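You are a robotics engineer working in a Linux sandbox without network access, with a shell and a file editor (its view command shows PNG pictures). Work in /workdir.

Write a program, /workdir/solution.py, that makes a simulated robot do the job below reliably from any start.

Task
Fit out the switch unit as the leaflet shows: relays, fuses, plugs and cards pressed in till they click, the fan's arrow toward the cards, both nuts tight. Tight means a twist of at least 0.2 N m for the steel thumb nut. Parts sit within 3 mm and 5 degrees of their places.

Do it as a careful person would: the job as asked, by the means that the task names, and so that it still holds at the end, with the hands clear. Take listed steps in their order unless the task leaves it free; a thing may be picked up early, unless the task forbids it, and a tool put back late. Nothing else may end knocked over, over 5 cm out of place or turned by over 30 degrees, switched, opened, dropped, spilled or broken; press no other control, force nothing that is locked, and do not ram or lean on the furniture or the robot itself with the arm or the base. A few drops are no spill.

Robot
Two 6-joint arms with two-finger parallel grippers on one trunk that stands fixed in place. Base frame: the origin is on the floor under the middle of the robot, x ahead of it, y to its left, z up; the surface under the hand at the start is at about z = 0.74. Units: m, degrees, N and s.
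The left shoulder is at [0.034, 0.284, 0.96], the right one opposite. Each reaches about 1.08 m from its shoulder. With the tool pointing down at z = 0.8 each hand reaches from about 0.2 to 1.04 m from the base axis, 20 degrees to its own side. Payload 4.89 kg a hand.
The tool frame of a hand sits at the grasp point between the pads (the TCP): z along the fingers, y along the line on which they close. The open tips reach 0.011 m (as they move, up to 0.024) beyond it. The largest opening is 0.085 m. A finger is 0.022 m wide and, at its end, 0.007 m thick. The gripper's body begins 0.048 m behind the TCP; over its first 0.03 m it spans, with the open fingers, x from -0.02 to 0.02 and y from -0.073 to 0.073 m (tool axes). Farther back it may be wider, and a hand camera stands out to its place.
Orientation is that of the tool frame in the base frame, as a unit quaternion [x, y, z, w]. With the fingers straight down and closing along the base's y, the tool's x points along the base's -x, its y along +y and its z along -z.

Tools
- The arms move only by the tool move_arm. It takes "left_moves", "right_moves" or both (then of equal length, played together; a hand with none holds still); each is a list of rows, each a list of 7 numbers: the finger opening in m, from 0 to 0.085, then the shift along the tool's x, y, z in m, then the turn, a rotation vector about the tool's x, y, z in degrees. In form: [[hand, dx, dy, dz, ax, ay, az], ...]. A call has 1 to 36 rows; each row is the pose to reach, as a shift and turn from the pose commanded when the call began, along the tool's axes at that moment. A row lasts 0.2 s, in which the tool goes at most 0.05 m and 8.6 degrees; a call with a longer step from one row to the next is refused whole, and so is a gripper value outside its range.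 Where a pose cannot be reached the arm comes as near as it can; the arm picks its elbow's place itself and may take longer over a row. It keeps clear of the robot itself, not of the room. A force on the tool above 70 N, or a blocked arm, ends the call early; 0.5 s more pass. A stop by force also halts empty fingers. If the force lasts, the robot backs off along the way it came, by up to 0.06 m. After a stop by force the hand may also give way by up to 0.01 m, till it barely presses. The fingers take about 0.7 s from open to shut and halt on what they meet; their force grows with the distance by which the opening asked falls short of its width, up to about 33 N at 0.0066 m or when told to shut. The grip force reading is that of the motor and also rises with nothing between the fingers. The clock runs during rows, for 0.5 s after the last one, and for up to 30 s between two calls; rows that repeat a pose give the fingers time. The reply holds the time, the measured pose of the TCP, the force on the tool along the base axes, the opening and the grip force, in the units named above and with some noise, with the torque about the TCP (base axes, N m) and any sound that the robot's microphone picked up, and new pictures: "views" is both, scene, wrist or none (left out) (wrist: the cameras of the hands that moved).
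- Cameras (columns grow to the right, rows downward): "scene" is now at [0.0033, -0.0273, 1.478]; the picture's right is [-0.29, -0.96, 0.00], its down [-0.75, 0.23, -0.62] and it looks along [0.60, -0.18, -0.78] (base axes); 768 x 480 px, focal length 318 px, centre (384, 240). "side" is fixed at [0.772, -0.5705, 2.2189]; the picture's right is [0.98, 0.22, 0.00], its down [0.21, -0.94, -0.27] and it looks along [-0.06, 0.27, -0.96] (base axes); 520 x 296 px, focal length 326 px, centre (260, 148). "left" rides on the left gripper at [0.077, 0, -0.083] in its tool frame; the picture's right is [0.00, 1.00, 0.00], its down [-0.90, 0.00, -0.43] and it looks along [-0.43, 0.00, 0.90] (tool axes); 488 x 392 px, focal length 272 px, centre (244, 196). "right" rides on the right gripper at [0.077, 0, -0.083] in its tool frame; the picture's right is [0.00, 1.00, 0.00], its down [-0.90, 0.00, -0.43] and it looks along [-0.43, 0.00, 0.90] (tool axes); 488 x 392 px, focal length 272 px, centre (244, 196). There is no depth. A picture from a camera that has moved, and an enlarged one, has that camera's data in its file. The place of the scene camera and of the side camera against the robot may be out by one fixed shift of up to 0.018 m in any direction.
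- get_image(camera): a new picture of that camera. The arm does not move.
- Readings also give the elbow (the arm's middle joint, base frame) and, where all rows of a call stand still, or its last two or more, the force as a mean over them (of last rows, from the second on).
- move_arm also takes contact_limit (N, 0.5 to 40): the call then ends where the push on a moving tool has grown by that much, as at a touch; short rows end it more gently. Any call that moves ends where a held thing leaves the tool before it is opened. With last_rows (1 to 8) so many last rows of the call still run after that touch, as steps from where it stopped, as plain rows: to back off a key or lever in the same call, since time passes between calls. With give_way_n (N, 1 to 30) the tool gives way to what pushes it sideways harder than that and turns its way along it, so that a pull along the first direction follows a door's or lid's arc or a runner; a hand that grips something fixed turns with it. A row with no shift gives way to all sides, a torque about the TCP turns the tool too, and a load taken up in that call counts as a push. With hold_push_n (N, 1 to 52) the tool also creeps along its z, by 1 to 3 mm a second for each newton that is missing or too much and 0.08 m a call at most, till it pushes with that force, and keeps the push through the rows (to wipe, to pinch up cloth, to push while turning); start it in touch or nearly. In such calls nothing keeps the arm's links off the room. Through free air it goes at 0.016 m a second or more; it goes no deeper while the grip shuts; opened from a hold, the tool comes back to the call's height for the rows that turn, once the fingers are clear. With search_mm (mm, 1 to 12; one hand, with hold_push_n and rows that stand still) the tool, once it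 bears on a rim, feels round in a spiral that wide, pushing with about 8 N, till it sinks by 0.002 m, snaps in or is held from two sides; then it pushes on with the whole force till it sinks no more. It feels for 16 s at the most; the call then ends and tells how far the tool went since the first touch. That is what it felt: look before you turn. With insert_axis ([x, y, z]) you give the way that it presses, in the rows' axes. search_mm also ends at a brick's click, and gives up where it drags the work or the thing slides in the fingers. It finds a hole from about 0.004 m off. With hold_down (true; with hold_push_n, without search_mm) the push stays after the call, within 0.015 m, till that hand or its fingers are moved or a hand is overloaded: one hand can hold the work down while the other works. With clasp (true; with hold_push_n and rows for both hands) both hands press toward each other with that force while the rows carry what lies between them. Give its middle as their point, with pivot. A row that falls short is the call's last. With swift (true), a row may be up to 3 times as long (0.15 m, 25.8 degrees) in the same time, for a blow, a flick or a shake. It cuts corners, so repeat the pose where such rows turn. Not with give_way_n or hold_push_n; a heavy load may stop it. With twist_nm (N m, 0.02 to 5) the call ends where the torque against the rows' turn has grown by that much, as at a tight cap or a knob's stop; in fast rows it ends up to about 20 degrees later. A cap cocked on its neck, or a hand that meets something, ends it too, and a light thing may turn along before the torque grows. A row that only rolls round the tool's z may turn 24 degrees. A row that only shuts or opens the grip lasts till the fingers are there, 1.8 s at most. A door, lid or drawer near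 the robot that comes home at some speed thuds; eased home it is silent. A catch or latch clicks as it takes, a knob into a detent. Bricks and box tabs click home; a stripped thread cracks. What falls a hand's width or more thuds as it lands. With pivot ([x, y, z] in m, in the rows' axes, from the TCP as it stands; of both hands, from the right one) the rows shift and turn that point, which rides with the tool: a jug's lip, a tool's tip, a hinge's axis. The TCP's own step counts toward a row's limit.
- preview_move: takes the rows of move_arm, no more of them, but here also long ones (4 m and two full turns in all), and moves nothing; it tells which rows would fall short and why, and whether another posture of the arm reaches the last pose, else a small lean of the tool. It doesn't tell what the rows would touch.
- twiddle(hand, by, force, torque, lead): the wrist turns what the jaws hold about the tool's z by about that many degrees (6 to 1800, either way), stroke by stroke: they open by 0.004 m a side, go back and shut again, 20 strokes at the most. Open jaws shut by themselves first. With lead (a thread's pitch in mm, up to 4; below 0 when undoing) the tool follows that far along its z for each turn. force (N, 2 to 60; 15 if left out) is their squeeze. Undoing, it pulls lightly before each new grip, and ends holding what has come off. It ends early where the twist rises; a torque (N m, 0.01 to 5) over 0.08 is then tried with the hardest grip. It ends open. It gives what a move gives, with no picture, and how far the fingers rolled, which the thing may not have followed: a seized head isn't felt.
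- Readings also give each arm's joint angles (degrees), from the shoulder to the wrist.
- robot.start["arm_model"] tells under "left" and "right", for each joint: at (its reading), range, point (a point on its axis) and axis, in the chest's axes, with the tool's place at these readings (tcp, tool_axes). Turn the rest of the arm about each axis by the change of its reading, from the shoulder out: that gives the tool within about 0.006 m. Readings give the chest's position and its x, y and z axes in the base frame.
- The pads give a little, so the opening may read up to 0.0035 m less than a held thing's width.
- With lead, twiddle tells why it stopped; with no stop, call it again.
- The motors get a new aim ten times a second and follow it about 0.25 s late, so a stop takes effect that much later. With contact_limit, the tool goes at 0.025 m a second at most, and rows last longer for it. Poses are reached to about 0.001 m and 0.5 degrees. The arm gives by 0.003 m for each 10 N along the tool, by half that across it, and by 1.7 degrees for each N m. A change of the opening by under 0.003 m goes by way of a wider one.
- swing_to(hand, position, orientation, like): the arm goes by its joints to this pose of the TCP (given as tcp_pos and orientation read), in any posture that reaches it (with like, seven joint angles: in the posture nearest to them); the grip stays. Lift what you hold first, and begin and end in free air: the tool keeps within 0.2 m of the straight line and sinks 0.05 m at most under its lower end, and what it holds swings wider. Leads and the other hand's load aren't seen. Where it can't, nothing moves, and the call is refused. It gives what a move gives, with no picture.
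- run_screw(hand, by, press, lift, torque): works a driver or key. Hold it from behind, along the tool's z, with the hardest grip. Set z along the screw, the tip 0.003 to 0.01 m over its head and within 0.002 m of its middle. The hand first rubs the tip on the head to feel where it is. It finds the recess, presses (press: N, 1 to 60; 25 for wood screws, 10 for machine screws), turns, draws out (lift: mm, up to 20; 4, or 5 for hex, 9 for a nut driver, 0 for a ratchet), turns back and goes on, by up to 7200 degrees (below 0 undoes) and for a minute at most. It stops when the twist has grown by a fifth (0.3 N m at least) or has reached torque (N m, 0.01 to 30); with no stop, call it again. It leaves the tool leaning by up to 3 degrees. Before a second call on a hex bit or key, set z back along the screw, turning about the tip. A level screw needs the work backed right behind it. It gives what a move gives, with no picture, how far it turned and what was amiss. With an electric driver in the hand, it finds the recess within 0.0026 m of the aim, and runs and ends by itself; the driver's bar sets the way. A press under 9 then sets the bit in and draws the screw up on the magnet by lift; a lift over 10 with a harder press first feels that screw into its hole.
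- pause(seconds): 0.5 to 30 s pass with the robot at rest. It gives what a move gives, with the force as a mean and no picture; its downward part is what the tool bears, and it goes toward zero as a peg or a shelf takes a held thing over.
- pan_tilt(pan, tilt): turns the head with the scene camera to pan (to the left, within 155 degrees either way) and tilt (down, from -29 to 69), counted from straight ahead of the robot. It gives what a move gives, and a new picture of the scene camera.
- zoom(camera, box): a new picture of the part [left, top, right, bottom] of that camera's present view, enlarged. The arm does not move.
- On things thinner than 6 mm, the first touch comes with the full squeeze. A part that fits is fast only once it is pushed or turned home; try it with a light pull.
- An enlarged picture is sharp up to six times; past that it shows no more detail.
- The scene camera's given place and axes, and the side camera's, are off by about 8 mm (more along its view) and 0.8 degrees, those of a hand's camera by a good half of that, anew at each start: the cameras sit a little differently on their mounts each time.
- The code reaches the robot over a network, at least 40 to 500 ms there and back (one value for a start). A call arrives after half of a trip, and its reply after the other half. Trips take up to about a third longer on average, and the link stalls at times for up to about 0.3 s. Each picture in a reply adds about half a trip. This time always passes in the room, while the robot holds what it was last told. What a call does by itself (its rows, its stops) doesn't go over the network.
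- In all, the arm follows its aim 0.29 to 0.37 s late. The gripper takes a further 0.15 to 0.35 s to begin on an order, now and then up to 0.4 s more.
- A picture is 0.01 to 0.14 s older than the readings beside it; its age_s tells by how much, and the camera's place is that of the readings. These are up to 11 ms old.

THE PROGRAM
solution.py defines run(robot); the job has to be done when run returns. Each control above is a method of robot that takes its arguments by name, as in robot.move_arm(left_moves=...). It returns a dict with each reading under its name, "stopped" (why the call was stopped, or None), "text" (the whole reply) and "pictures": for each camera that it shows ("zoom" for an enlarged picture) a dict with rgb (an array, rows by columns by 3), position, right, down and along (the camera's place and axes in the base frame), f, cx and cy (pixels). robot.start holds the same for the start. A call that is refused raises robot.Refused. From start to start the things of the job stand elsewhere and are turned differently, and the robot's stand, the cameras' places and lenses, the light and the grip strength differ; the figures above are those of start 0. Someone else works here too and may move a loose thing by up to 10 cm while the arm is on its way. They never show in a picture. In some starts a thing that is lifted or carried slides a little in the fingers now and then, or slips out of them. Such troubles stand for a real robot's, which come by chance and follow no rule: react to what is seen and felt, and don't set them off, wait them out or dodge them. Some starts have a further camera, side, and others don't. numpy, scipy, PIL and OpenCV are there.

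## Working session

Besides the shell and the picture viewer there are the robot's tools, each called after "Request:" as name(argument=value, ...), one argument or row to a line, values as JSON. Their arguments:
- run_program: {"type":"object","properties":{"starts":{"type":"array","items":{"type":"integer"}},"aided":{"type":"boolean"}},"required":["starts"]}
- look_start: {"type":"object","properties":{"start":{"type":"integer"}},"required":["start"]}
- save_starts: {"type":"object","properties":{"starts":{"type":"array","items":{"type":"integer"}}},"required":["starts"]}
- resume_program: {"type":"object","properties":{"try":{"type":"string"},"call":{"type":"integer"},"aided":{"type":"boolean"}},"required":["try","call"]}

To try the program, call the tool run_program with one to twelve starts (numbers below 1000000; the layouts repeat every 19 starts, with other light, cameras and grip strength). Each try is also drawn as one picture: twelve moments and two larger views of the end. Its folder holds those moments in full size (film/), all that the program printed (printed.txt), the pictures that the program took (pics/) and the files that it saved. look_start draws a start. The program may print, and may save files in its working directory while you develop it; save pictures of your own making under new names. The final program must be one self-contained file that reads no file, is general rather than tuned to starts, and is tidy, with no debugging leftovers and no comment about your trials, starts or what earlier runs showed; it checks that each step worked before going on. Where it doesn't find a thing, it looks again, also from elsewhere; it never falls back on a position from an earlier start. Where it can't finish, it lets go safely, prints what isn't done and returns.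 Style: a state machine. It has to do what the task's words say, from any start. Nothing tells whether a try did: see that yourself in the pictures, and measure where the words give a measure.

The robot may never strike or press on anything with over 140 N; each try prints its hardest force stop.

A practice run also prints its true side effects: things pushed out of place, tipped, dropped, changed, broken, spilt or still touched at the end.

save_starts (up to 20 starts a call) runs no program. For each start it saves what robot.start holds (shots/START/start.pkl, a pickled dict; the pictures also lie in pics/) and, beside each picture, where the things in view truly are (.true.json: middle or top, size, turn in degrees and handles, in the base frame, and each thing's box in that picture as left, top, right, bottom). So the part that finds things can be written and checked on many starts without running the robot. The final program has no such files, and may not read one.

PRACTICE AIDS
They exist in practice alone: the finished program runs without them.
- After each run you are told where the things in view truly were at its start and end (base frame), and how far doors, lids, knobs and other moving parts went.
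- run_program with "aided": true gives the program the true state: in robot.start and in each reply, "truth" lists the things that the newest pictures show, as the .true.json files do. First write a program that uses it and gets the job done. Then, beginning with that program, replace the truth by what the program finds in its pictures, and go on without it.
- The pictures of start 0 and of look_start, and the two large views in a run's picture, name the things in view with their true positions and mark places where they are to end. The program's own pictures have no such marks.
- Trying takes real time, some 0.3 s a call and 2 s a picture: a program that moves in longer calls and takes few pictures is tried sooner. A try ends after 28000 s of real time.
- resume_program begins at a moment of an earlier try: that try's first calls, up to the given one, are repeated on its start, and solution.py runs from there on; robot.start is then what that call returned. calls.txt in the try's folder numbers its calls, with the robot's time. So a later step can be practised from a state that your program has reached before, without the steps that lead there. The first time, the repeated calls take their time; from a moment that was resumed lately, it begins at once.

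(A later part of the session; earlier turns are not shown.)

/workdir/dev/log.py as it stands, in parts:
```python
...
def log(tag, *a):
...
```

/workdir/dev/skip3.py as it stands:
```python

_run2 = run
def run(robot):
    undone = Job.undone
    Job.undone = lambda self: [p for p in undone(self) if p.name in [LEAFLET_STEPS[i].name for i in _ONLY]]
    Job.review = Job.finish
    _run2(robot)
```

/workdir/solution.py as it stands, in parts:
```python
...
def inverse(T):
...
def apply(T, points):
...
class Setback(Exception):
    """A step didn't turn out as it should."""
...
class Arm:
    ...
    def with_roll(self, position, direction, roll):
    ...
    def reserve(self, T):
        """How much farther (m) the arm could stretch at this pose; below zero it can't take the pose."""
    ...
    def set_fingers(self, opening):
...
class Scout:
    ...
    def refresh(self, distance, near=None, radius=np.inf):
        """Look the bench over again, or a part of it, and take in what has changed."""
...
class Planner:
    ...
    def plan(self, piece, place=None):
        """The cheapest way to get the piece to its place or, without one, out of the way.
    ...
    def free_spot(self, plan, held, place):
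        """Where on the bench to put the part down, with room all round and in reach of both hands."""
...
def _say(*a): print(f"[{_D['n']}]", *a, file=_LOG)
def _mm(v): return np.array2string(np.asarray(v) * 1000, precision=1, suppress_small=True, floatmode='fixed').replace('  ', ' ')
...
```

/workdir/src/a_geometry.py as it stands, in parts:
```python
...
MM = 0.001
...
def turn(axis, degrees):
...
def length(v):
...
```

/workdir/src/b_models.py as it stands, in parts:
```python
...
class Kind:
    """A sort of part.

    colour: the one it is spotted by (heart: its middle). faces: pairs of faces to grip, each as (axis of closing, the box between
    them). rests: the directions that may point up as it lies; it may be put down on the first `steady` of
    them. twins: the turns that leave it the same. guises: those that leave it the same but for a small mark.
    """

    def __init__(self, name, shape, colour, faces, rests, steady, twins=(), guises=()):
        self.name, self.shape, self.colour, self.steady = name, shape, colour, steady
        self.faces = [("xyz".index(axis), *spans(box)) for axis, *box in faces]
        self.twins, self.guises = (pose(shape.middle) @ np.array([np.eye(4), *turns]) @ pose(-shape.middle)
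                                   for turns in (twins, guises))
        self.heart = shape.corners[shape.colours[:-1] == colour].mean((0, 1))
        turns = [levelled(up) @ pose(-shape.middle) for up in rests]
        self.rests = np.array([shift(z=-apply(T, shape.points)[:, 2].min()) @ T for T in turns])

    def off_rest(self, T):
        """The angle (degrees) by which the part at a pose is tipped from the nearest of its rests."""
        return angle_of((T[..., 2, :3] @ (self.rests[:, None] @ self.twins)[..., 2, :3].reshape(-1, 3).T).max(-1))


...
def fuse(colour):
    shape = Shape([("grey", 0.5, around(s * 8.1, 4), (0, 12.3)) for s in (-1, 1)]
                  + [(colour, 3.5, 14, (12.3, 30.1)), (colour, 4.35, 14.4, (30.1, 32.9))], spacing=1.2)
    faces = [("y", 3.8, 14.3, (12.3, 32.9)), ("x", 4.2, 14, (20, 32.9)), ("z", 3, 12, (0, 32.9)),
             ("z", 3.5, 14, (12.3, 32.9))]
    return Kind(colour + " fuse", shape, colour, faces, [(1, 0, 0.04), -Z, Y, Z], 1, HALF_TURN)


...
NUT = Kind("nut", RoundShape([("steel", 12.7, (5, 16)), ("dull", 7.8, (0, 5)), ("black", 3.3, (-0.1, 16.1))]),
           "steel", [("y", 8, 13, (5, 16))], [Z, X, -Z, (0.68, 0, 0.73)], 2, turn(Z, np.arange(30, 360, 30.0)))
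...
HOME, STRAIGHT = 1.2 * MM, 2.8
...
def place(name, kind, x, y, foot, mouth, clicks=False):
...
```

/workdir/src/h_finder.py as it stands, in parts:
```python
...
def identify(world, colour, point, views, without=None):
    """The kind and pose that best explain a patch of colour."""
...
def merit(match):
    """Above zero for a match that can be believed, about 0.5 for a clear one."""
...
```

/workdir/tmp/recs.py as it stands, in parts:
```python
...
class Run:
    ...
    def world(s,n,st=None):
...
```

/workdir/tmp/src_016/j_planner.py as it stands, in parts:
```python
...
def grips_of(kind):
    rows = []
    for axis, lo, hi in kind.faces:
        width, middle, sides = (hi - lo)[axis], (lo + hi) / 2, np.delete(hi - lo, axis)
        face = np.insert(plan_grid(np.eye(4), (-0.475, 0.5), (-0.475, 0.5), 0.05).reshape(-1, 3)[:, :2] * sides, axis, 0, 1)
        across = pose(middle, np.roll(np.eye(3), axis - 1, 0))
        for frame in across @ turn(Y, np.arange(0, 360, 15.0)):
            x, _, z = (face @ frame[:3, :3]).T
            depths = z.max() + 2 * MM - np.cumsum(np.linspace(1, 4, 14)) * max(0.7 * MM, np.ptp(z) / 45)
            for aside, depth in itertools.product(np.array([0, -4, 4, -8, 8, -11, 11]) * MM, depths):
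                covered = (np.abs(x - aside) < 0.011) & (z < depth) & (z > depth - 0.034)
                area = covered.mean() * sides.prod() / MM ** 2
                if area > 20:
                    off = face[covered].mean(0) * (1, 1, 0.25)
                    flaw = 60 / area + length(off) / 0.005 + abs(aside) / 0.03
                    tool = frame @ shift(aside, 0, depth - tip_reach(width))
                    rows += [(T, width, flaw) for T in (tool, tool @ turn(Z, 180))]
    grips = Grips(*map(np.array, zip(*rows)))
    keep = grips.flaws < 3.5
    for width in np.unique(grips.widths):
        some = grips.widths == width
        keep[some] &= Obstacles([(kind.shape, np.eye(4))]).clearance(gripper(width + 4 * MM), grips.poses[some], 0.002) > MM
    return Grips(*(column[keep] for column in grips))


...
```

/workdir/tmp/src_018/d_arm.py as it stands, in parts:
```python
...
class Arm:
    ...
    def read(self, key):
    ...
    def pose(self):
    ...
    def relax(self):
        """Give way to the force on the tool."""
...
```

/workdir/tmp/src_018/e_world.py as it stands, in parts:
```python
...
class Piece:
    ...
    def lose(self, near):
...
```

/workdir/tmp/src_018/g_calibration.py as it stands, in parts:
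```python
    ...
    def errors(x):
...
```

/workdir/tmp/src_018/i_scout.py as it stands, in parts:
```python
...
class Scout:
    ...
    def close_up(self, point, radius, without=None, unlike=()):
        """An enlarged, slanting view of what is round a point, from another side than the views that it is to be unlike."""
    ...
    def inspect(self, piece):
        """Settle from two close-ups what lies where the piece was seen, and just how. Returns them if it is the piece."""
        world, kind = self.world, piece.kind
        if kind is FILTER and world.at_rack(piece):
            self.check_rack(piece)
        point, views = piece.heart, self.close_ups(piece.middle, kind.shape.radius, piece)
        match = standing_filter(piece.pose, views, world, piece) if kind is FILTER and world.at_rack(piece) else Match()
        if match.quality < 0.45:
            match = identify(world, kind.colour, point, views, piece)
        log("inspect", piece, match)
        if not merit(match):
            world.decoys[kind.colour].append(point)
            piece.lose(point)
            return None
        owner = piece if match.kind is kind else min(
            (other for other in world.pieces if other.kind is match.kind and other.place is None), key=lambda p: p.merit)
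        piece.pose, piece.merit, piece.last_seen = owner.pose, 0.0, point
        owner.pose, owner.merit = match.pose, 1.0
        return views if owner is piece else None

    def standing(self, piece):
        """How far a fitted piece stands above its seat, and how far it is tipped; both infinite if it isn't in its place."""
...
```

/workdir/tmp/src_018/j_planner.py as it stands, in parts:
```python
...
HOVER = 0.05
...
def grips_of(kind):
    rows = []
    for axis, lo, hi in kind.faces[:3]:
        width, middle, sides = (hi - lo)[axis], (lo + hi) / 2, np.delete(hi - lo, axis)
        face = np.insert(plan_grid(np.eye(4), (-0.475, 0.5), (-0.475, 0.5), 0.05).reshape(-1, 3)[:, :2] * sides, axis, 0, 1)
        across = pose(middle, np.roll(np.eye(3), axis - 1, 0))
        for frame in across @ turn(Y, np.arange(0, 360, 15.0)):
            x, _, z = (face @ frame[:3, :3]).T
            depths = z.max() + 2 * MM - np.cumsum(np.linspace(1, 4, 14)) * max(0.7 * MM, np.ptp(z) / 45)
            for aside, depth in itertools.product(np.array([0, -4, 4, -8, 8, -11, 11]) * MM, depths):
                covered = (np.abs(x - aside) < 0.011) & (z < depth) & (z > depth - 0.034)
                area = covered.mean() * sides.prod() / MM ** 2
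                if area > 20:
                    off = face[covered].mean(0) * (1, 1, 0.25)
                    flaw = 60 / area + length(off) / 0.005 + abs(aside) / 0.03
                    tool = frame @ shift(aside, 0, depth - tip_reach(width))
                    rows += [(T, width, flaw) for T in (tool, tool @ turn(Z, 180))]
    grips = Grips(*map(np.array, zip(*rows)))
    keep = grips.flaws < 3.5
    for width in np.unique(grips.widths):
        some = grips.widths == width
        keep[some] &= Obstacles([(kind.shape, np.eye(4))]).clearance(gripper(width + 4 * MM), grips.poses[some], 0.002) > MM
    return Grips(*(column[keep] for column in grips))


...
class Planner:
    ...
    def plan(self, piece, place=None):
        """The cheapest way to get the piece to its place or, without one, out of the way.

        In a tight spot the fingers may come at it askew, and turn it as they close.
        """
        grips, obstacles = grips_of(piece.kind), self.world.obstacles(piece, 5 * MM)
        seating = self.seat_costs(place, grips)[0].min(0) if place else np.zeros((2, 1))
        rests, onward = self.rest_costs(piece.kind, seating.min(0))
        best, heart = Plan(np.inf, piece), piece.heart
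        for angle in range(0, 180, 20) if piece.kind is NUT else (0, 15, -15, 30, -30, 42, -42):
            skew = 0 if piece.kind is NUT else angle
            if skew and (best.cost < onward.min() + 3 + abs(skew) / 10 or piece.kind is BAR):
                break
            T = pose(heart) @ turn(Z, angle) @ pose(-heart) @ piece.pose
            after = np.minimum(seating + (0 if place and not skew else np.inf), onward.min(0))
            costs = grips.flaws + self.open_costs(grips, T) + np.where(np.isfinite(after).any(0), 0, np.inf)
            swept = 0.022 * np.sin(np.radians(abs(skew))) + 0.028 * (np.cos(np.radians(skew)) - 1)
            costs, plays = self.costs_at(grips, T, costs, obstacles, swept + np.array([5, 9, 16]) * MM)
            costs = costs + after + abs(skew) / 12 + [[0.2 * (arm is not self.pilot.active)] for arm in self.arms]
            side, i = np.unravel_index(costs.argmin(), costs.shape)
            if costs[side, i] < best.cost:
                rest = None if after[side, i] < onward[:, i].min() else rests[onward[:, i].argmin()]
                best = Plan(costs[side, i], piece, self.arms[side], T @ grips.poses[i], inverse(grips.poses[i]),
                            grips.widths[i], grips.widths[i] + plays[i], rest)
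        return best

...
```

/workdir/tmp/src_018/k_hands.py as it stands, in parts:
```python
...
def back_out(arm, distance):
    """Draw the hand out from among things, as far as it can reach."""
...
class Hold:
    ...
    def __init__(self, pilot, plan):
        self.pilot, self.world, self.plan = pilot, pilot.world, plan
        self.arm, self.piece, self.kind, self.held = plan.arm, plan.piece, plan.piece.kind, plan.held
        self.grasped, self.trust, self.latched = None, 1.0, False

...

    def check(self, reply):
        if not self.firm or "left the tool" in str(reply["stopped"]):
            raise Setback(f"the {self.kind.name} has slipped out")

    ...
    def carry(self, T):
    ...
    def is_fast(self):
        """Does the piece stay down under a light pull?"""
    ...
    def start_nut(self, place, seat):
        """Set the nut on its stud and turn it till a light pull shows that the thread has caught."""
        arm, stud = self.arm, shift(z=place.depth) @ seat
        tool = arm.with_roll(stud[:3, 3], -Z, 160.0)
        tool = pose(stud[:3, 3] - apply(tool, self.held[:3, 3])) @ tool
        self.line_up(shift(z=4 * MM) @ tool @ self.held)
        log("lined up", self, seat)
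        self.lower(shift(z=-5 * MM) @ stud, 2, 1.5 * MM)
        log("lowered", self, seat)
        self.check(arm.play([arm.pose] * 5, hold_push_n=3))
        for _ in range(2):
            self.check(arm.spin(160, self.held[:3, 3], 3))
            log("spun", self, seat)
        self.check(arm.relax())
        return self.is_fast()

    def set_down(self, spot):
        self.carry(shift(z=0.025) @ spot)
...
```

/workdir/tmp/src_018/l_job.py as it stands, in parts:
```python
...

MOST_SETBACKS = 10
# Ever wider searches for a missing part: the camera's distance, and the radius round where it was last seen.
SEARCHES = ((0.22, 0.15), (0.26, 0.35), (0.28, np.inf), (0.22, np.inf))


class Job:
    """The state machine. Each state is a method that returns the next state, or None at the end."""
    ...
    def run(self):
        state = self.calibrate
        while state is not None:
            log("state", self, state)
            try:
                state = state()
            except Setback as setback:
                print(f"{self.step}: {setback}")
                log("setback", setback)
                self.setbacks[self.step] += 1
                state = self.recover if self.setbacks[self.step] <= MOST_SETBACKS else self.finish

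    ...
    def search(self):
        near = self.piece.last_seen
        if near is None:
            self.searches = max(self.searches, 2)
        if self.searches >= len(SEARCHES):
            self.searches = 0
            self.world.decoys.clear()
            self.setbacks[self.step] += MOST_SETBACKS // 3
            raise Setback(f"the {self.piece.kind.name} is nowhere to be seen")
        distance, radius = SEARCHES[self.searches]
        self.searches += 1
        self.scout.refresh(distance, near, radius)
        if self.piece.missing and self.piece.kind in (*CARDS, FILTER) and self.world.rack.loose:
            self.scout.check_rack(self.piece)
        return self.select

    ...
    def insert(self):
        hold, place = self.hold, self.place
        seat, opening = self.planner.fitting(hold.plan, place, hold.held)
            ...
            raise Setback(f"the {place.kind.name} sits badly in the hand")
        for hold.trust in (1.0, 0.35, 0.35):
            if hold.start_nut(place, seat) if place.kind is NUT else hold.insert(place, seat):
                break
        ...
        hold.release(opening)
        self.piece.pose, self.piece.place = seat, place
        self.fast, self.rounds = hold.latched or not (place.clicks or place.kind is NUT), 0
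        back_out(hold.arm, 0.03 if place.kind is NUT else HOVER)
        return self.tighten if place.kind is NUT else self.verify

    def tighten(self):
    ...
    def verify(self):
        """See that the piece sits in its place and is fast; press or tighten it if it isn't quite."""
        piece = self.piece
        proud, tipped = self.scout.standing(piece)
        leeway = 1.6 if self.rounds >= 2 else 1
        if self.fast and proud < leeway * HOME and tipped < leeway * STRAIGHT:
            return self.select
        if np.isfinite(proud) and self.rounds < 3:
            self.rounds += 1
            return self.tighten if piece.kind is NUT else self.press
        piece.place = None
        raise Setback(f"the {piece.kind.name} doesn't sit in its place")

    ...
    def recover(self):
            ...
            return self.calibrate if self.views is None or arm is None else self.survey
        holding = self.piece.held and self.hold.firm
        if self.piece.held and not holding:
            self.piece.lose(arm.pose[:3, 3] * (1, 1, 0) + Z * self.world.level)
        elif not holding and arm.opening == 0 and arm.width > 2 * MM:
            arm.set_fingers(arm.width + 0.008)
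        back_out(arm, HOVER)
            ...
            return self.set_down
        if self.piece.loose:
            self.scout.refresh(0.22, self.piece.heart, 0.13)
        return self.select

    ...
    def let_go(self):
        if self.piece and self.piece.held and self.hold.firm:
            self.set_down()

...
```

View /workdir/tmp/a.png

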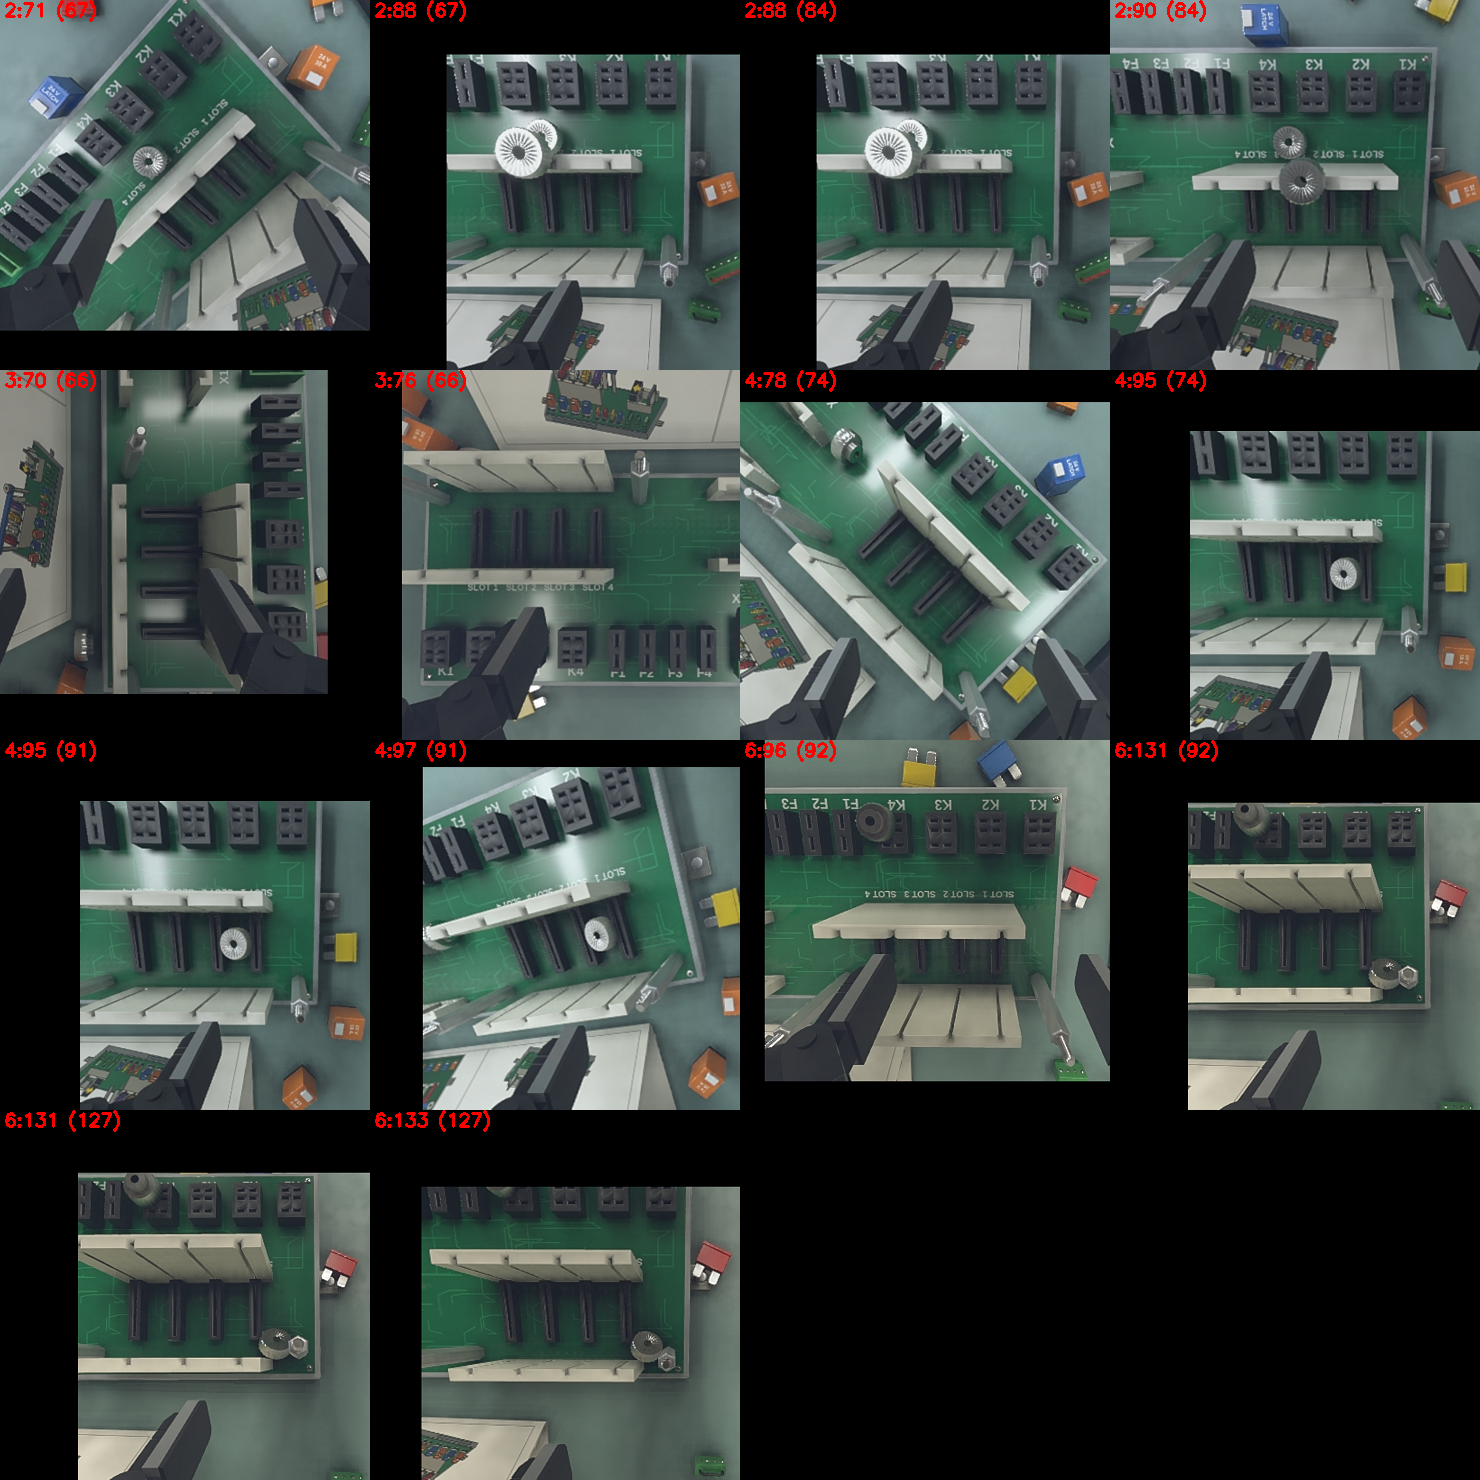

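```bash
cd /workdir; export OMP_NUM_THREADS=1 OPENBLAS_NUM_THREADS=1; python3 - <<'E'
def sub(p,a,b):
    s=open(p).read(); assert s.count(a)==1,(p,a,s.count(a)); open(p,'w').write(s.replace(a,b))
sub('src/j_planner.py',"            T = pose(heart) @ turn(Z, angle) @ pose(-heart) @ piece.pose\n","            T = pose(heart) @ turn(Z, skew) @ pose(-heart) @ piece.pose @ turn(Z, angle - skew)\n")
sub('src/j_planner.py',"in kind.faces[:3]:","in kind.faces:")
sub('src/b_models.py','''("z", 3, 12, (0, 32.9)),
             ("z", 3.5, 14, (12.3, 32.9))]''','''("z", 3, 12, (0, 32.9)),
             ("z", 3.5, 14, (12.3, 32.9))]''')
sub('src/j_planner.py',"in kind.faces:","in {axis: (axis, lo, hi) for axis, lo, hi in reversed(kind.faces)}.values():")
sub('src/j_planner.py',"in {axis: (axis, lo, hi) for axis, lo, hi in reversed(kind.faces)}.values():","in kind.faces[:3]:")
sub('src/b_models.py',"""    colour: the one it is spotted by (heart: its middle). faces: pairs of faces to grip, each as (axis of closing, the box between
    them). rests: the directions that may point up as it lies; it may be put down on the first `steady` of
    them. twins: the turns that leave it the same. guises: those that leave it the same but for a small mark.
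""","""    colour: the one it is spotted by (heart: its middle). faces: pairs of faces that the pads may close on, each as
    (axis of closing, the box between them); grips aim at the first three. rests: the directions that may point up as it
    lies; it may be put down on the first `steady` of them. twins: the turns that leave it the same. guises: those that
    leave it the same but for a small mark.
""")
sub('src/i_scout.py',"""            match = identify(world, kind.colour, point, views, piece)
        log("inspect", piece, match)
""","""            match = identify(world, kind.colour, point, views, piece)
        if not merit(match) and match.purity * match.quality > 0.07:
            views = [*views, self.close_up(piece.middle, kind.shape.radius, piece, views)]
            match = identify(world, kind.colour, point, views, piece)
        log("inspect", piece, match)
""")
p='src/l_job.py'
sub(p,"""MOST_SETBACKS = 10
""","""MOST_SETBACKS = 10
MOST_ROUNDS = 3
# Besides setbacks, a picture that makes no sense can end a state with one of these errors.
TROUBLES = (Setback, ValueError, IndexError, cv2.error)
""")
sub(p,"""            except Setback as setback:
                print(f"{self.step}: {setback}")""","""            except TROUBLES as setback:
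                print(f"{self.step}: {setback}")""")
sub(p,"""            except Setback as setback:
                print(f"finishing""","""            except TROUBLES as setback:
                print(f"finishing""")
sub(p,"""            self.searches = 0
            self.world.decoys.clear()
            self.setbacks""","""            self.searches = 0
            self.setbacks""")
sub(p,"""        distance, radius = SEARCHES[self.searches]
""","""        if self.searches == 2:
            self.world.decoys.clear()
        distance, radius = SEARCHES[self.searches]
""")
sub(p,"""        self.piece.pose, self.piece.place = seat, place
        self.fast, self.rounds = hold.latched or not (place.clicks or place.kind is NUT), 0
        back_out(hold.arm, 0.03 if place.kind is NUT else HOVER)
        return self.tighten if place.kind is NUT else self.verify
""","""        return self.leave(seat)

    def leave(self, seat):
        \"\"\"Draw back from the piece, taking it to be in its place until it is verified.\"\"\"
        self.piece.pose, self.piece.place, self.piece.held = seat, self.place, False
        self.fast, self.rounds = self.hold.latched, 0
        back_out(self.hold.arm, 0.03 if self.place.kind is NUT else HOVER)
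        return self.tighten if self.place.kind is NUT and self.hold.latched else self.verify
""")
sub(p,"""        piece = self.piece
        proud, tipped = self.scout.standing(piece)
        leeway = 1.6 if self.rounds >= 2 else 1
        if self.fast and proud < leeway * HOME and tipped < leeway * STRAIGHT:
            return self.select
        if np.isfinite(proud) and self.rounds < 3:
            self.rounds += 1
            return self.tighten if piece.kind is NUT else self.press
        piece.place = None
""","""        piece, loose_fit = self.piece, not (self.place.clicks or self.place.kind is NUT)
        proud, tipped = self.scout.standing(piece)
        home = proud < (1 + 0.4 * self.rounds) * HOME and (tipped < (1 + 0.2 * self.rounds) * STRAIGHT or piece.kind is NUT)
        if home and (self.fast or loose_fit):
            return self.select
        if (self.fast or np.isfinite(proud)) and self.rounds < MOST_ROUNDS:
            self.rounds += 1
            return self.tighten if piece.kind is NUT else self.press
        if self.fast and self.place.clicks:
            print(f"{self.step}: it has clicked and goes no deeper, but couldn't be seen to be home")
            return self.select
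        piece.place = None
""")
sub(p,"""        if self.piece.held and not holding:
            self.piece.lose(""","""        if self.piece.held and not holding:
            if self.hold.seat is not None and length((self.hold.pose - self.hold.seat)[:2, 3]) < 3 * MM:
                return self.leave(self.hold.seat)
            self.piece.lose(""")
sub(p,"""        for hold.trust in (1.0, 0.35, 0.35):
""","""        hold.seat = seat
        for hold.trust in (1.0, 0.35, 0.35):
""")
sub('src/k_hands.py',"self.grasped, self.trust, self.latched = None, 1.0, False","self.grasped, self.seat, self.trust, self.latched = None, None, 1.0, False")
sub('src/k_hands.py',"""        self.check(arm.relax())
        return self.is_fast()
""","""        self.check(arm.relax())
        self.latched = self.is_fast()
        return self.latched
""")
E
cat dev/log.py | head -120; sed -n 1,190p src/d_arm.py
```

```text
import pickle as _pk, time as _tm, resource as _rs, traceback as _tb
_job_run = run
_D = {'n': 0, 'truth': [], 'job': None, 'last': {}}
_LOG = open('log.txt', 'w', buffering=1); _REC = open('rec.pks', 'wb')
def _pack(r):
    r = dict(r); r['pictures'] = {c: {**p, 'rgb': cv2.imencode('.png', np.asarray(p['rgb']))[1]} for c, p in r.get('pictures', {}).items()}
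    return r
def _dump(*e): _pk.dump(e, _REC); _REC.flush()
class _Rec:
    def __init__(s, robot):
        s._r = robot; s.start = robot.start; s.Refused = robot.Refused; _dump('start', {}, _pack(robot.start))
    def __getattr__(s, name):
        def f(**k):
            r = getattr(s._r, name)(**k); _D['n'] += 1; _dump(name, k, _pack(r))
            if r.get('truth'): _D['truth'] = r['truth']
            if 'left_tcp_pos' in r:
                _D['last'] = r
                notes = [f"{a}: {str(b)[:110]}" for a, b in r.items() if 'reach' in a or a == 'heard' or a == 'stops so far' and b != _D.get('stops')]
                _D['stops'] = r.get('stops so far')
                if r.get('stopped') and not any(w in r['stopped'] for w in ('as much as was asked', 'sank and bears')): notes.append(r['stopped'][:130])
                if notes: _say('  !', name, '; '.join(notes))
            return r
        return f
def _say(*a): print(f"[{_D['n']}]", *a, file=_LOG)
def _mm(v): return np.array2string(np.asarray(v) * 1000, precision=1, suppress_small=True, floatmode='fixed').replace('  ', ' ')
def _six(T, c=np.zeros(3)): return _mm(apply(T, c) - c) + np.array2string(rotation_vector(T), precision=1, suppress_small=True, floatmode='fixed').replace('  ', ' ')
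def _err(kind, T, R=np.eye(3)):
    if T is None or not _D['truth'] or kind is NUT: return ''
    c = apply(T, kind.shape.middle); t = min(_D['truth'], key=lambda t: length(c - t['centre']))
    if length(c - t['centre']) > 0.02: return 'E?'
    return f"E{_mm(R.T @ (c - t['centre']))} tilt {angle_of(T[2, 2]):.0f}/{t['tilt']} yaw {heading(T):.0f}/{t['yaw']:.0f}"
def _world(job):
    W = job.world
    return dict(unit=W.unit, leaflet=W.leaflet, poses=[p.pose for p in W.pieces], placed=[p.place and p.place.name for p in W.pieces],
                cal={a.name: (a.camera_error, a.gains) for a in job.rig.arms})
def log(tag, *a):
    try: _log(tag, *a)
    except Exception: _say('log failed', tag, _tb.format_exc()[-300:])
def _log(tag, *a):
    job, last = _D['job'], _D['last']
    if tag == 'state':
        job = _D['job'] = a[0]; name = a[1].__name__
        if name in ('inspect', 'search', 'tighten', 'recover', 'review', 'finish', 'survey', 'press'):
            _say(name.upper(), job.place and job.place.name, job.piece and job.piece.kind.name, f"t={job.rig.reading['time_s']} cpu={_tm.process_time():.0f} mem={_rs.getrusage(0).ru_maxrss // 1000}")
        if job.world: _dump('log', 'state', dict(n=_D['n'], state=name, piece=job.piece and job.world.pieces.index(job.piece), place=job.place and job.place.name, **_world(job)))
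    elif tag == 'setback': _say('SETBACK', a[0])
    elif tag == 'surveyed': _say('unit', _mm(job.world.unit[:3, 3]), f'{heading(job.world.unit):.2f}', 'missing', [p.kind.name for p in job.world.pieces if p.missing])
    elif tag == 'inspect':
        p, m = a
        _say('  seen', m.kind and f"{m.kind.name} p{m.purity:.2f} q{m.quality:.2f} off {m.kind.off_rest(m.pose):.0f} at {_mm(apply(inverse(job.world.bench), apply(m.pose, m.kind.heart)))} {_err(m.kind, m.pose)}")
    elif tag == 'plan':
        p = job.plan
        _say('  plan', p.piece.kind.name, p.arm and f"{p.cost:.1f} {p.arm.name} lean {lean(p.tool):.0f} w {p.width * 1000:.0f}+{(p.opening - p.width) * 1000:.0f} skew {gap_between(p.tool @ p.held, p.piece.pose)[1]:.0f} {'' if p.rest is None else 'REGRIP'}")
    elif tag == 'hover':
        p, T, q, pur = a; c = p.kind.shape.middle
        _say(f'  hover q{q:.2f} p{pur:.2f} d{_mm(apply(T, c) - apply(p.pose, c))}')
    elif tag == 'gripped': _say(f"  gripped w {a[0].arm.width * 1000:.1f} F{a[0].arm.read('force')} held-plan {_mm((a[0].held - a[0].plan.held)[:3, 3])}")
    elif tag == 'held': _D['slid'] = a[1] is not a[0][0]; _D['sameq'] = a[0][1]
    elif tag == 'measure':
        h, held, q = a; tool = h.arm.pose; c = apply(h.held, h.kind.shape.middle)
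        _say(f"  measure {f'SLID (same q{_D['sameq']:.2f}) ' if _D.get('slid') else ''}q{q:.2f} {_six(held @ inverse(h.held), c)} now {_err(h.kind, tool @ held, tool[:3, :3])}")
        _dump('log', 'measure', dict(n=_D['n'], piece=job.world.pieces.index(h.piece), held=h.held, width=h.plan.width, **_world(job)))
    elif tag in ('lined up', 'lowered', 'pushed', 'relaxed', 'searched', 'pressed', 'spun', 'pulled', 'pecked'):
        h, seat = a; _say(f"  {tag} {_six(inverse(seat) @ h.pose)} F{h.arm.read('force')} w {h.arm.width * 1000:.1f} t={last['time_s']}")
    elif tag == 'twiddled': _say('  twiddled', _mm(apply(inverse(job.world.unit), a[0].pose[:3, 3])), a[1].get('fingers rolled'), f"t={last['time_s']}")
    elif tag in ('touched', 'tip pressed'): _say(f"  {tag} {_mm((a[0].pose - a[1])[:3, 3])} F{a[0].read('force')}")
    elif tag == 'standing':
        p, off, T, q, views = a
        _say(f"  standing n{len(views)} {_mm(off)} a{gap_between(T, p.pose)[1]:.1f} q{q:.2f} {_err(p.kind, p.pose)}")
    elif tag == '  shown':
        if a[2] < 0.3: _say(tag, *a)
    elif isinstance(a[0], np.ndarray) and len(a) == 4:
        m = a[1]
        if job.place is not None and job.views is None: _say('    found', tag, _mm(apply(inverse(job.world.bench), a[0])), m.kind and f"{m.kind.name} p{m.purity:.2f} q{m.quality:.2f}")
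    else: _say(tag, *a)
def run(robot):
    try: _job_run(_Rec(robot))
    except Exception: _say(_tb.format_exc()); raise
    finally: _say('END', f"t={_D['last'].get('time_s')} cpu={_tm.process_time():.0f} mem={_rs.getrusage(0).ru_maxrss // 1000}")


# ---------------------------------------------------------------- the arms

CAMERA_PLACE = np.array([0.077, 0, -0.083])
CAMERA_MOUNT = pose(CAMERA_PLACE) @ turn(Y, -25.5) @ turn(Z, 90)
DOWN = turn(Y, 180)
WIDE = 0.085
WRIST_RADIUS = 0.06
GIVE = np.array([0.15, 0.15, 0.3]) * MM


class Setback(Exception):
    """A step didn't turn out as it should."""


def tip_reach(opening):
    """How far the fingertips stand beyond the TCP."""
    link = 0.05715
    return 0.024 - link + np.sqrt(link ** 2 - (opening / 2 - 0.0062) ** 2)


@functools.lru_cache(maxsize=None)
def gripper_shape(opening_mm, margin):
    half, tip, m = opening_mm / 2, tip_reach(opening_mm * MM) / MM, margin
    boxes = [(20 + m, 30 + m, (-62, -45 + m)), (20 + m, 45 + m, (-100, -62 + m)), (38 + m, 38 + m, (-200, -100 + m)),
             ((-56 - m, -30), 19 + m, (-118, -79 + m)), ((63 - m, 99 + m), 16 + m, (-113 - m, -80 + m)),
             ((38, 63), 8 + m, (-125 - m, -100 + m))]
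    for s in (-1, 1):
        boxes += [(11, (s * half, s * (half + 7)), (tip - 7, tip)),
                  (11, (s * half, s * (half + 13.5)), (tip - 38, tip - 7)),
                  (15, (s * half, s * (half + 20)), (tip - 44, tip - 38)),
                  (19, (s * min(half, 20), s * (half + 31)), (tip - 62, tip - 44)),
                  (19 + m, (s * 20, s * (63 + 0.3 * half + m)), (tip - 108, tip - 62))]
    return Shape([("hand", *box) for box in boxes])


def gripper(opening, margin=3):
    """The hand at this opening, in the tool frame; all but the fingers are grown by a margin (mm)."""
    return gripper_shape(int(round(opening / MM)), margin)


class Arm:
    """One arm: its readings, its kinematics and its moves. Poses are those of the tool, in the base frame."""

    def __init__(self, rig, name):
        self.rig, self.name = rig, name
        self.side = 1 if name == "left" else -1
        self.opening = WIDE
        self.camera_error, self.gains = np.eye(4), 1.0
        model, lens = rig.reading["arm_model"][name], rig.reading["pictures"][name]
        self.lens = lens["f"], np.array([lens["cx"], lens["cy"]]), np.array(lens["rgb"].shape[1::-1])
        points = np.array(model["point"]) + rig.reading["chest position"]
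        across = np.array(model["axis"][1])
        links = points[[3, 4]] - points[[1, 3]]
        self.base = points[0]
        self.stretch = length(links - np.outer(links @ across, across)).sum()
        self.wrist = abs((points[6] - points[5]) @ model["axis"][5])
        self.offset = (points[6] - points[0]) @ across
        self.hand = (np.array(model["tcp"]) + rig.reading["chest position"] - points[5]) @ model["tool_axes"][2]

    # -- readings

    def read(self, key):
        return self.rig.reading[f"{self.name}_{key}"]

    @property
    def pose(self):
        return pose(self.read("tcp_pos"), Rotation.from_quat(self.read("orientation")).as_matrix())

    @property
    def width(self):
        return self.read("grip_width")

    # -- kinematics

    def frame(self, position, direction):
        """The wrist's middle, the arm plane's normal and the axis of the last joint but one."""
        middle = position - direction * self.hand
        out = middle - self.base
        angle = np.arctan2(out[..., 1], out[..., 0]) - np.arcsin(np.clip(self.offset / length(out[..., :2]), -1, 1))
        normal = np.stack([-np.sin(angle), np.cos(angle), 0 * angle], -1)
        return middle, normal, unit_vector(np.cross(direction, normal))

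    def roll(self, T):
        """The last joint's angle; it falls as the tool turns about its z."""
        axis = self.frame(T[..., :3, 3], T[..., :3, 2])[2]
        return np.degrees(np.arctan2(-(T[..., :3, 1] * axis).sum(-1), -(T[..., :3, 0] * axis).sum(-1)))

    def with_roll(self, position, direction, roll):
        axis = self.frame(position, direction)[2]
        return pose(position, np.stack([-axis, np.cross(axis, direction), direction], -1)) @ turn(Z, -roll)

    def reserve(self, T):
        """How much farther (m) the arm could stretch at this pose; below zero it can't take the pose."""
        middle, normal, axis = self.frame(T[..., :3, 3], T[..., :3, 2])
        stretch = length(middle - axis * self.wrist - normal * self.offset - self.base)
        to_other_arm = length(self.wrist_points(T)[..., :2] - (0.03, -0.35 * self.side)).min(-1)
        cramped = ((np.abs(self.roll(T)) > 168) | (np.abs((T[..., :3, 2] * normal).sum(-1)) > 0.9)
                   | (stretch < 0.25) | (to_other_arm < 0.37))
        return np.where(cramped, -1.0, self.stretch - 0.012 - stretch)

    def wrist_points(self, T):
        """Points along the middle of the wrist's links."""
        middle, normal, axis = self.frame(T[..., :3, 3], T[..., :3, 2])
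        corner = middle - axis * self.wrist
        return np.stack([middle + T[..., :3, 2] * 0.05, middle, corner, corner - normal * self.offset], -2)

    def effort(self, A, B):
        """About how many seconds the way from A to B takes."""
        distance, angle = gap_between(A, B)
        return np.maximum(distance / 0.22, np.maximum(angle, np.abs(self.roll(A) - self.roll(B))) / 60)

    def between(self, A, B, step=0.045, swing=8.3):
        """Poses from A to B in steps of so many m and degrees, on a way that keeps the last joint off its stops."""
        roll_a, roll_b = self.roll(A), self.roll(B)
        count = max(1, int(np.ceil(gap_between(A, B)[0] / step)))
        while True:
            share = np.linspace(0, 1, count + 1)[:, None]
            way = self.with_roll(A[:3, 3] + share * (B[:3, 3] - A[:3, 3]),
                                 unit_vector(A[:3, 2] + share * (B[:3, 2] - A[:3, 2])),
                                 roll_a + share[:, 0] * (roll_b - roll_a))
            widest = gap_between(way[:-1], way[1:])[1].max()
            if widest <= swing or count > 400:
                return list(way[1:])
            count = max(count + 1, int(count * widest / swing))

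    # -- moves

    def play(self, way, opening=None, **options):
        """Go through the poses, one per row, counted from the present pose."""
        if opening is not None:
            self.opening = float(np.clip(opening, 0, WIDE))
        origin = self.pose
        for first in range(0, len(way), 36):
            steps = inverse(origin) @ np.array(way[first:first + 36])
            rows = np.column_stack([np.full(len(steps), self.opening), steps[:, :3, 3], rotation_vector(steps)])
            reply = self.rig.call("move_arm", **{self.name + "_moves": rows.tolist()}, **options)
            origin = way[first + len(steps) - 1]
            if reply["stopped"]:
                break
        return reply

    def move(self, *targets, opening=None, step=0.045, swift=False, **options):
        """Go straight from target to target, with a short rest at each."""
        way = [self.pose]
        for target in targets:
            way += self.between(way[-1], target, step, 19 if swift else 8.3) + [target]
        return self.play(way[1:], opening, **options, **({"swift": True} if swift else {}))

    def settle(self, target, within=0.6 * MM, tries=2):
        """Take out what is left between the measured pose and the target."""
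        for _ in range(tries):
            distance, angle = gap_between(self.pose, target)
            if distance < within and angle < 0.4:
                return
            self.move(target)

    def feel(self, target, limit, step=0.005):
        """Go toward the target till the push has grown by `limit` N."""
        return self.play(self.between(self.pose, target, step), contact_limit=limit)

    def relax(self):
        """Give way to the force on the tool."""
        T = self.pose
        return self.move(T @ pose(self.read("force") @ T[:3, :3] * GIVE))

    def search(self, force, within_mm):
        """Feel round for the way in, and push straight down into it."""
        return self.play([self.pose] * 5, hold_push_n=force, search_mm=within_mm, insert_axis=(-self.pose[2, :3]).tolist())

    def spin(self, degrees, pivot, push):
        """Roll about the tool's z through a point of the tool frame, pushing lightly."""
        rows = [[self.opening, 0, 0, 0, 0, 0, angle] for angle in np.linspace(0, degrees, 11)[1:].tolist()]
        return self.rig.call("move_arm", **{self.name + "_moves": rows}, pivot=pivot.tolist(), hold_push_n=push)

    def set_fingers(self, opening):
        return self.play([self.pose] * 2, opening)

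    # -- pictures

    def view(self, picture):
        """The picture as a view whose camera stands where the tool's reading puts it."""
        axes = np.stack([picture["right"], picture["down"], picture["along"]], 1)
        position = self.pose[:3, 3] + axes @ CAMERA_MOUNT[:3, :3].T @ CAMERA_PLACE
        view = View({**picture, "position": position}, self.camera_error, self.gains)
        view.tool = view.stated @ inverse(CAMERA_MOUNT)
        view.hidden_by = [(gripper(self.width, 0), view.tool)]
        return view
```

```bash
cd /workdir; export OMP_NUM_THREADS=1 OPENBLAS_NUM_THREADS=1; python3 - <<'E'
def sub(p,a,b):
    s=open(p).read(); assert s.count(a)==1,(p,a,s.count(a)); open(p,'w').write(s.replace(a,b))
p='src/l_job.py'; s=open(p).read()
a=s.index("        holding = self.piece.held and self.hold.firm"); b=s.index("        if self.piece.loose:\n            self.scout.refresh(0.22, self.piece.heart")
s=s[:a]+'''        if self.piece.held and self.hold.remains():
            back_out(arm, HOVER)
            return self.set_down
        if self.piece.held and self.hold.over_seat:
            return self.leave(self.hold.seat)
        if self.piece.held:
            self.piece.lose(arm.pose[:3, 3] * (1, 1, 0) + Z * self.world.level)
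        elif arm.opening == 0 and arm.width > 2 * MM:
            arm.set_fingers(arm.width + 0.008)
        back_out(arm, HOVER)
'''+s[b:]
s=s.replace("if self.piece and self.piece.held and self.hold.firm:","if self.piece and self.piece.held and self.hold.remains():")
open(p,'w').write(s)
sub('src/k_hands.py','''    def check(self, reply):''','''    @property
    def over_seat(self):
        return self.seat is not None and length((self.pose - self.seat)[:2, 3]) < 3 * MM

    def remains(self):
        """Is the piece still between the fingers, by whichever faces?"""
        if not self.firm:
            self.arm.set_fingers(0)
            self.plan = self.plan._replace(width=max(self.arm.width, 6 * MM))
        return self.firm

    def check(self, reply):''')
E
cat > dev/drop2.py <<'E'

# dev only: tumble each nut onto the bench once
_rng = np.random.default_rng(); _once = set(); _insert = Job.insert
def _ins(self):
    if self.place.name in _once: return _insert(self)
    _once.add(self.place.name)
    hold = self.hold; arm = hold.arm
    p = self.planner.free_spot(hold.plan, hold.held, None)[:3, 3] + Z * _rng.uniform(0.06, 0.14)
    T = arm.with_roll(p, -Z, 0.0) @ turn(Y, _rng.choice([-1, 1]) * _rng.uniform(35, 60))
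    if arm.reserve(T) < 0: T = arm.with_roll(p, -Z, 0.0)
    hold.carry(T @ hold.held); arm.set_fingers(0.04)
    _say('DROPPED', _mm(apply(inverse(self.world.bench), p))); arm.set_fingers(0)
    raise Setback('slipped')
Job.insert = _ins
def tighten(*a): return True
Job.tighten = Job.select
E
./build.sh && echo "_ONLY=[18,19]" >> solution.py && cat dev/skip3.py dev/drop2.py >> solution.py; (python3 tmp/n4.py 016 018 > tmp/n4.out 2>&1 &) ; sleep 1
```

```text
2431 solution.py
```

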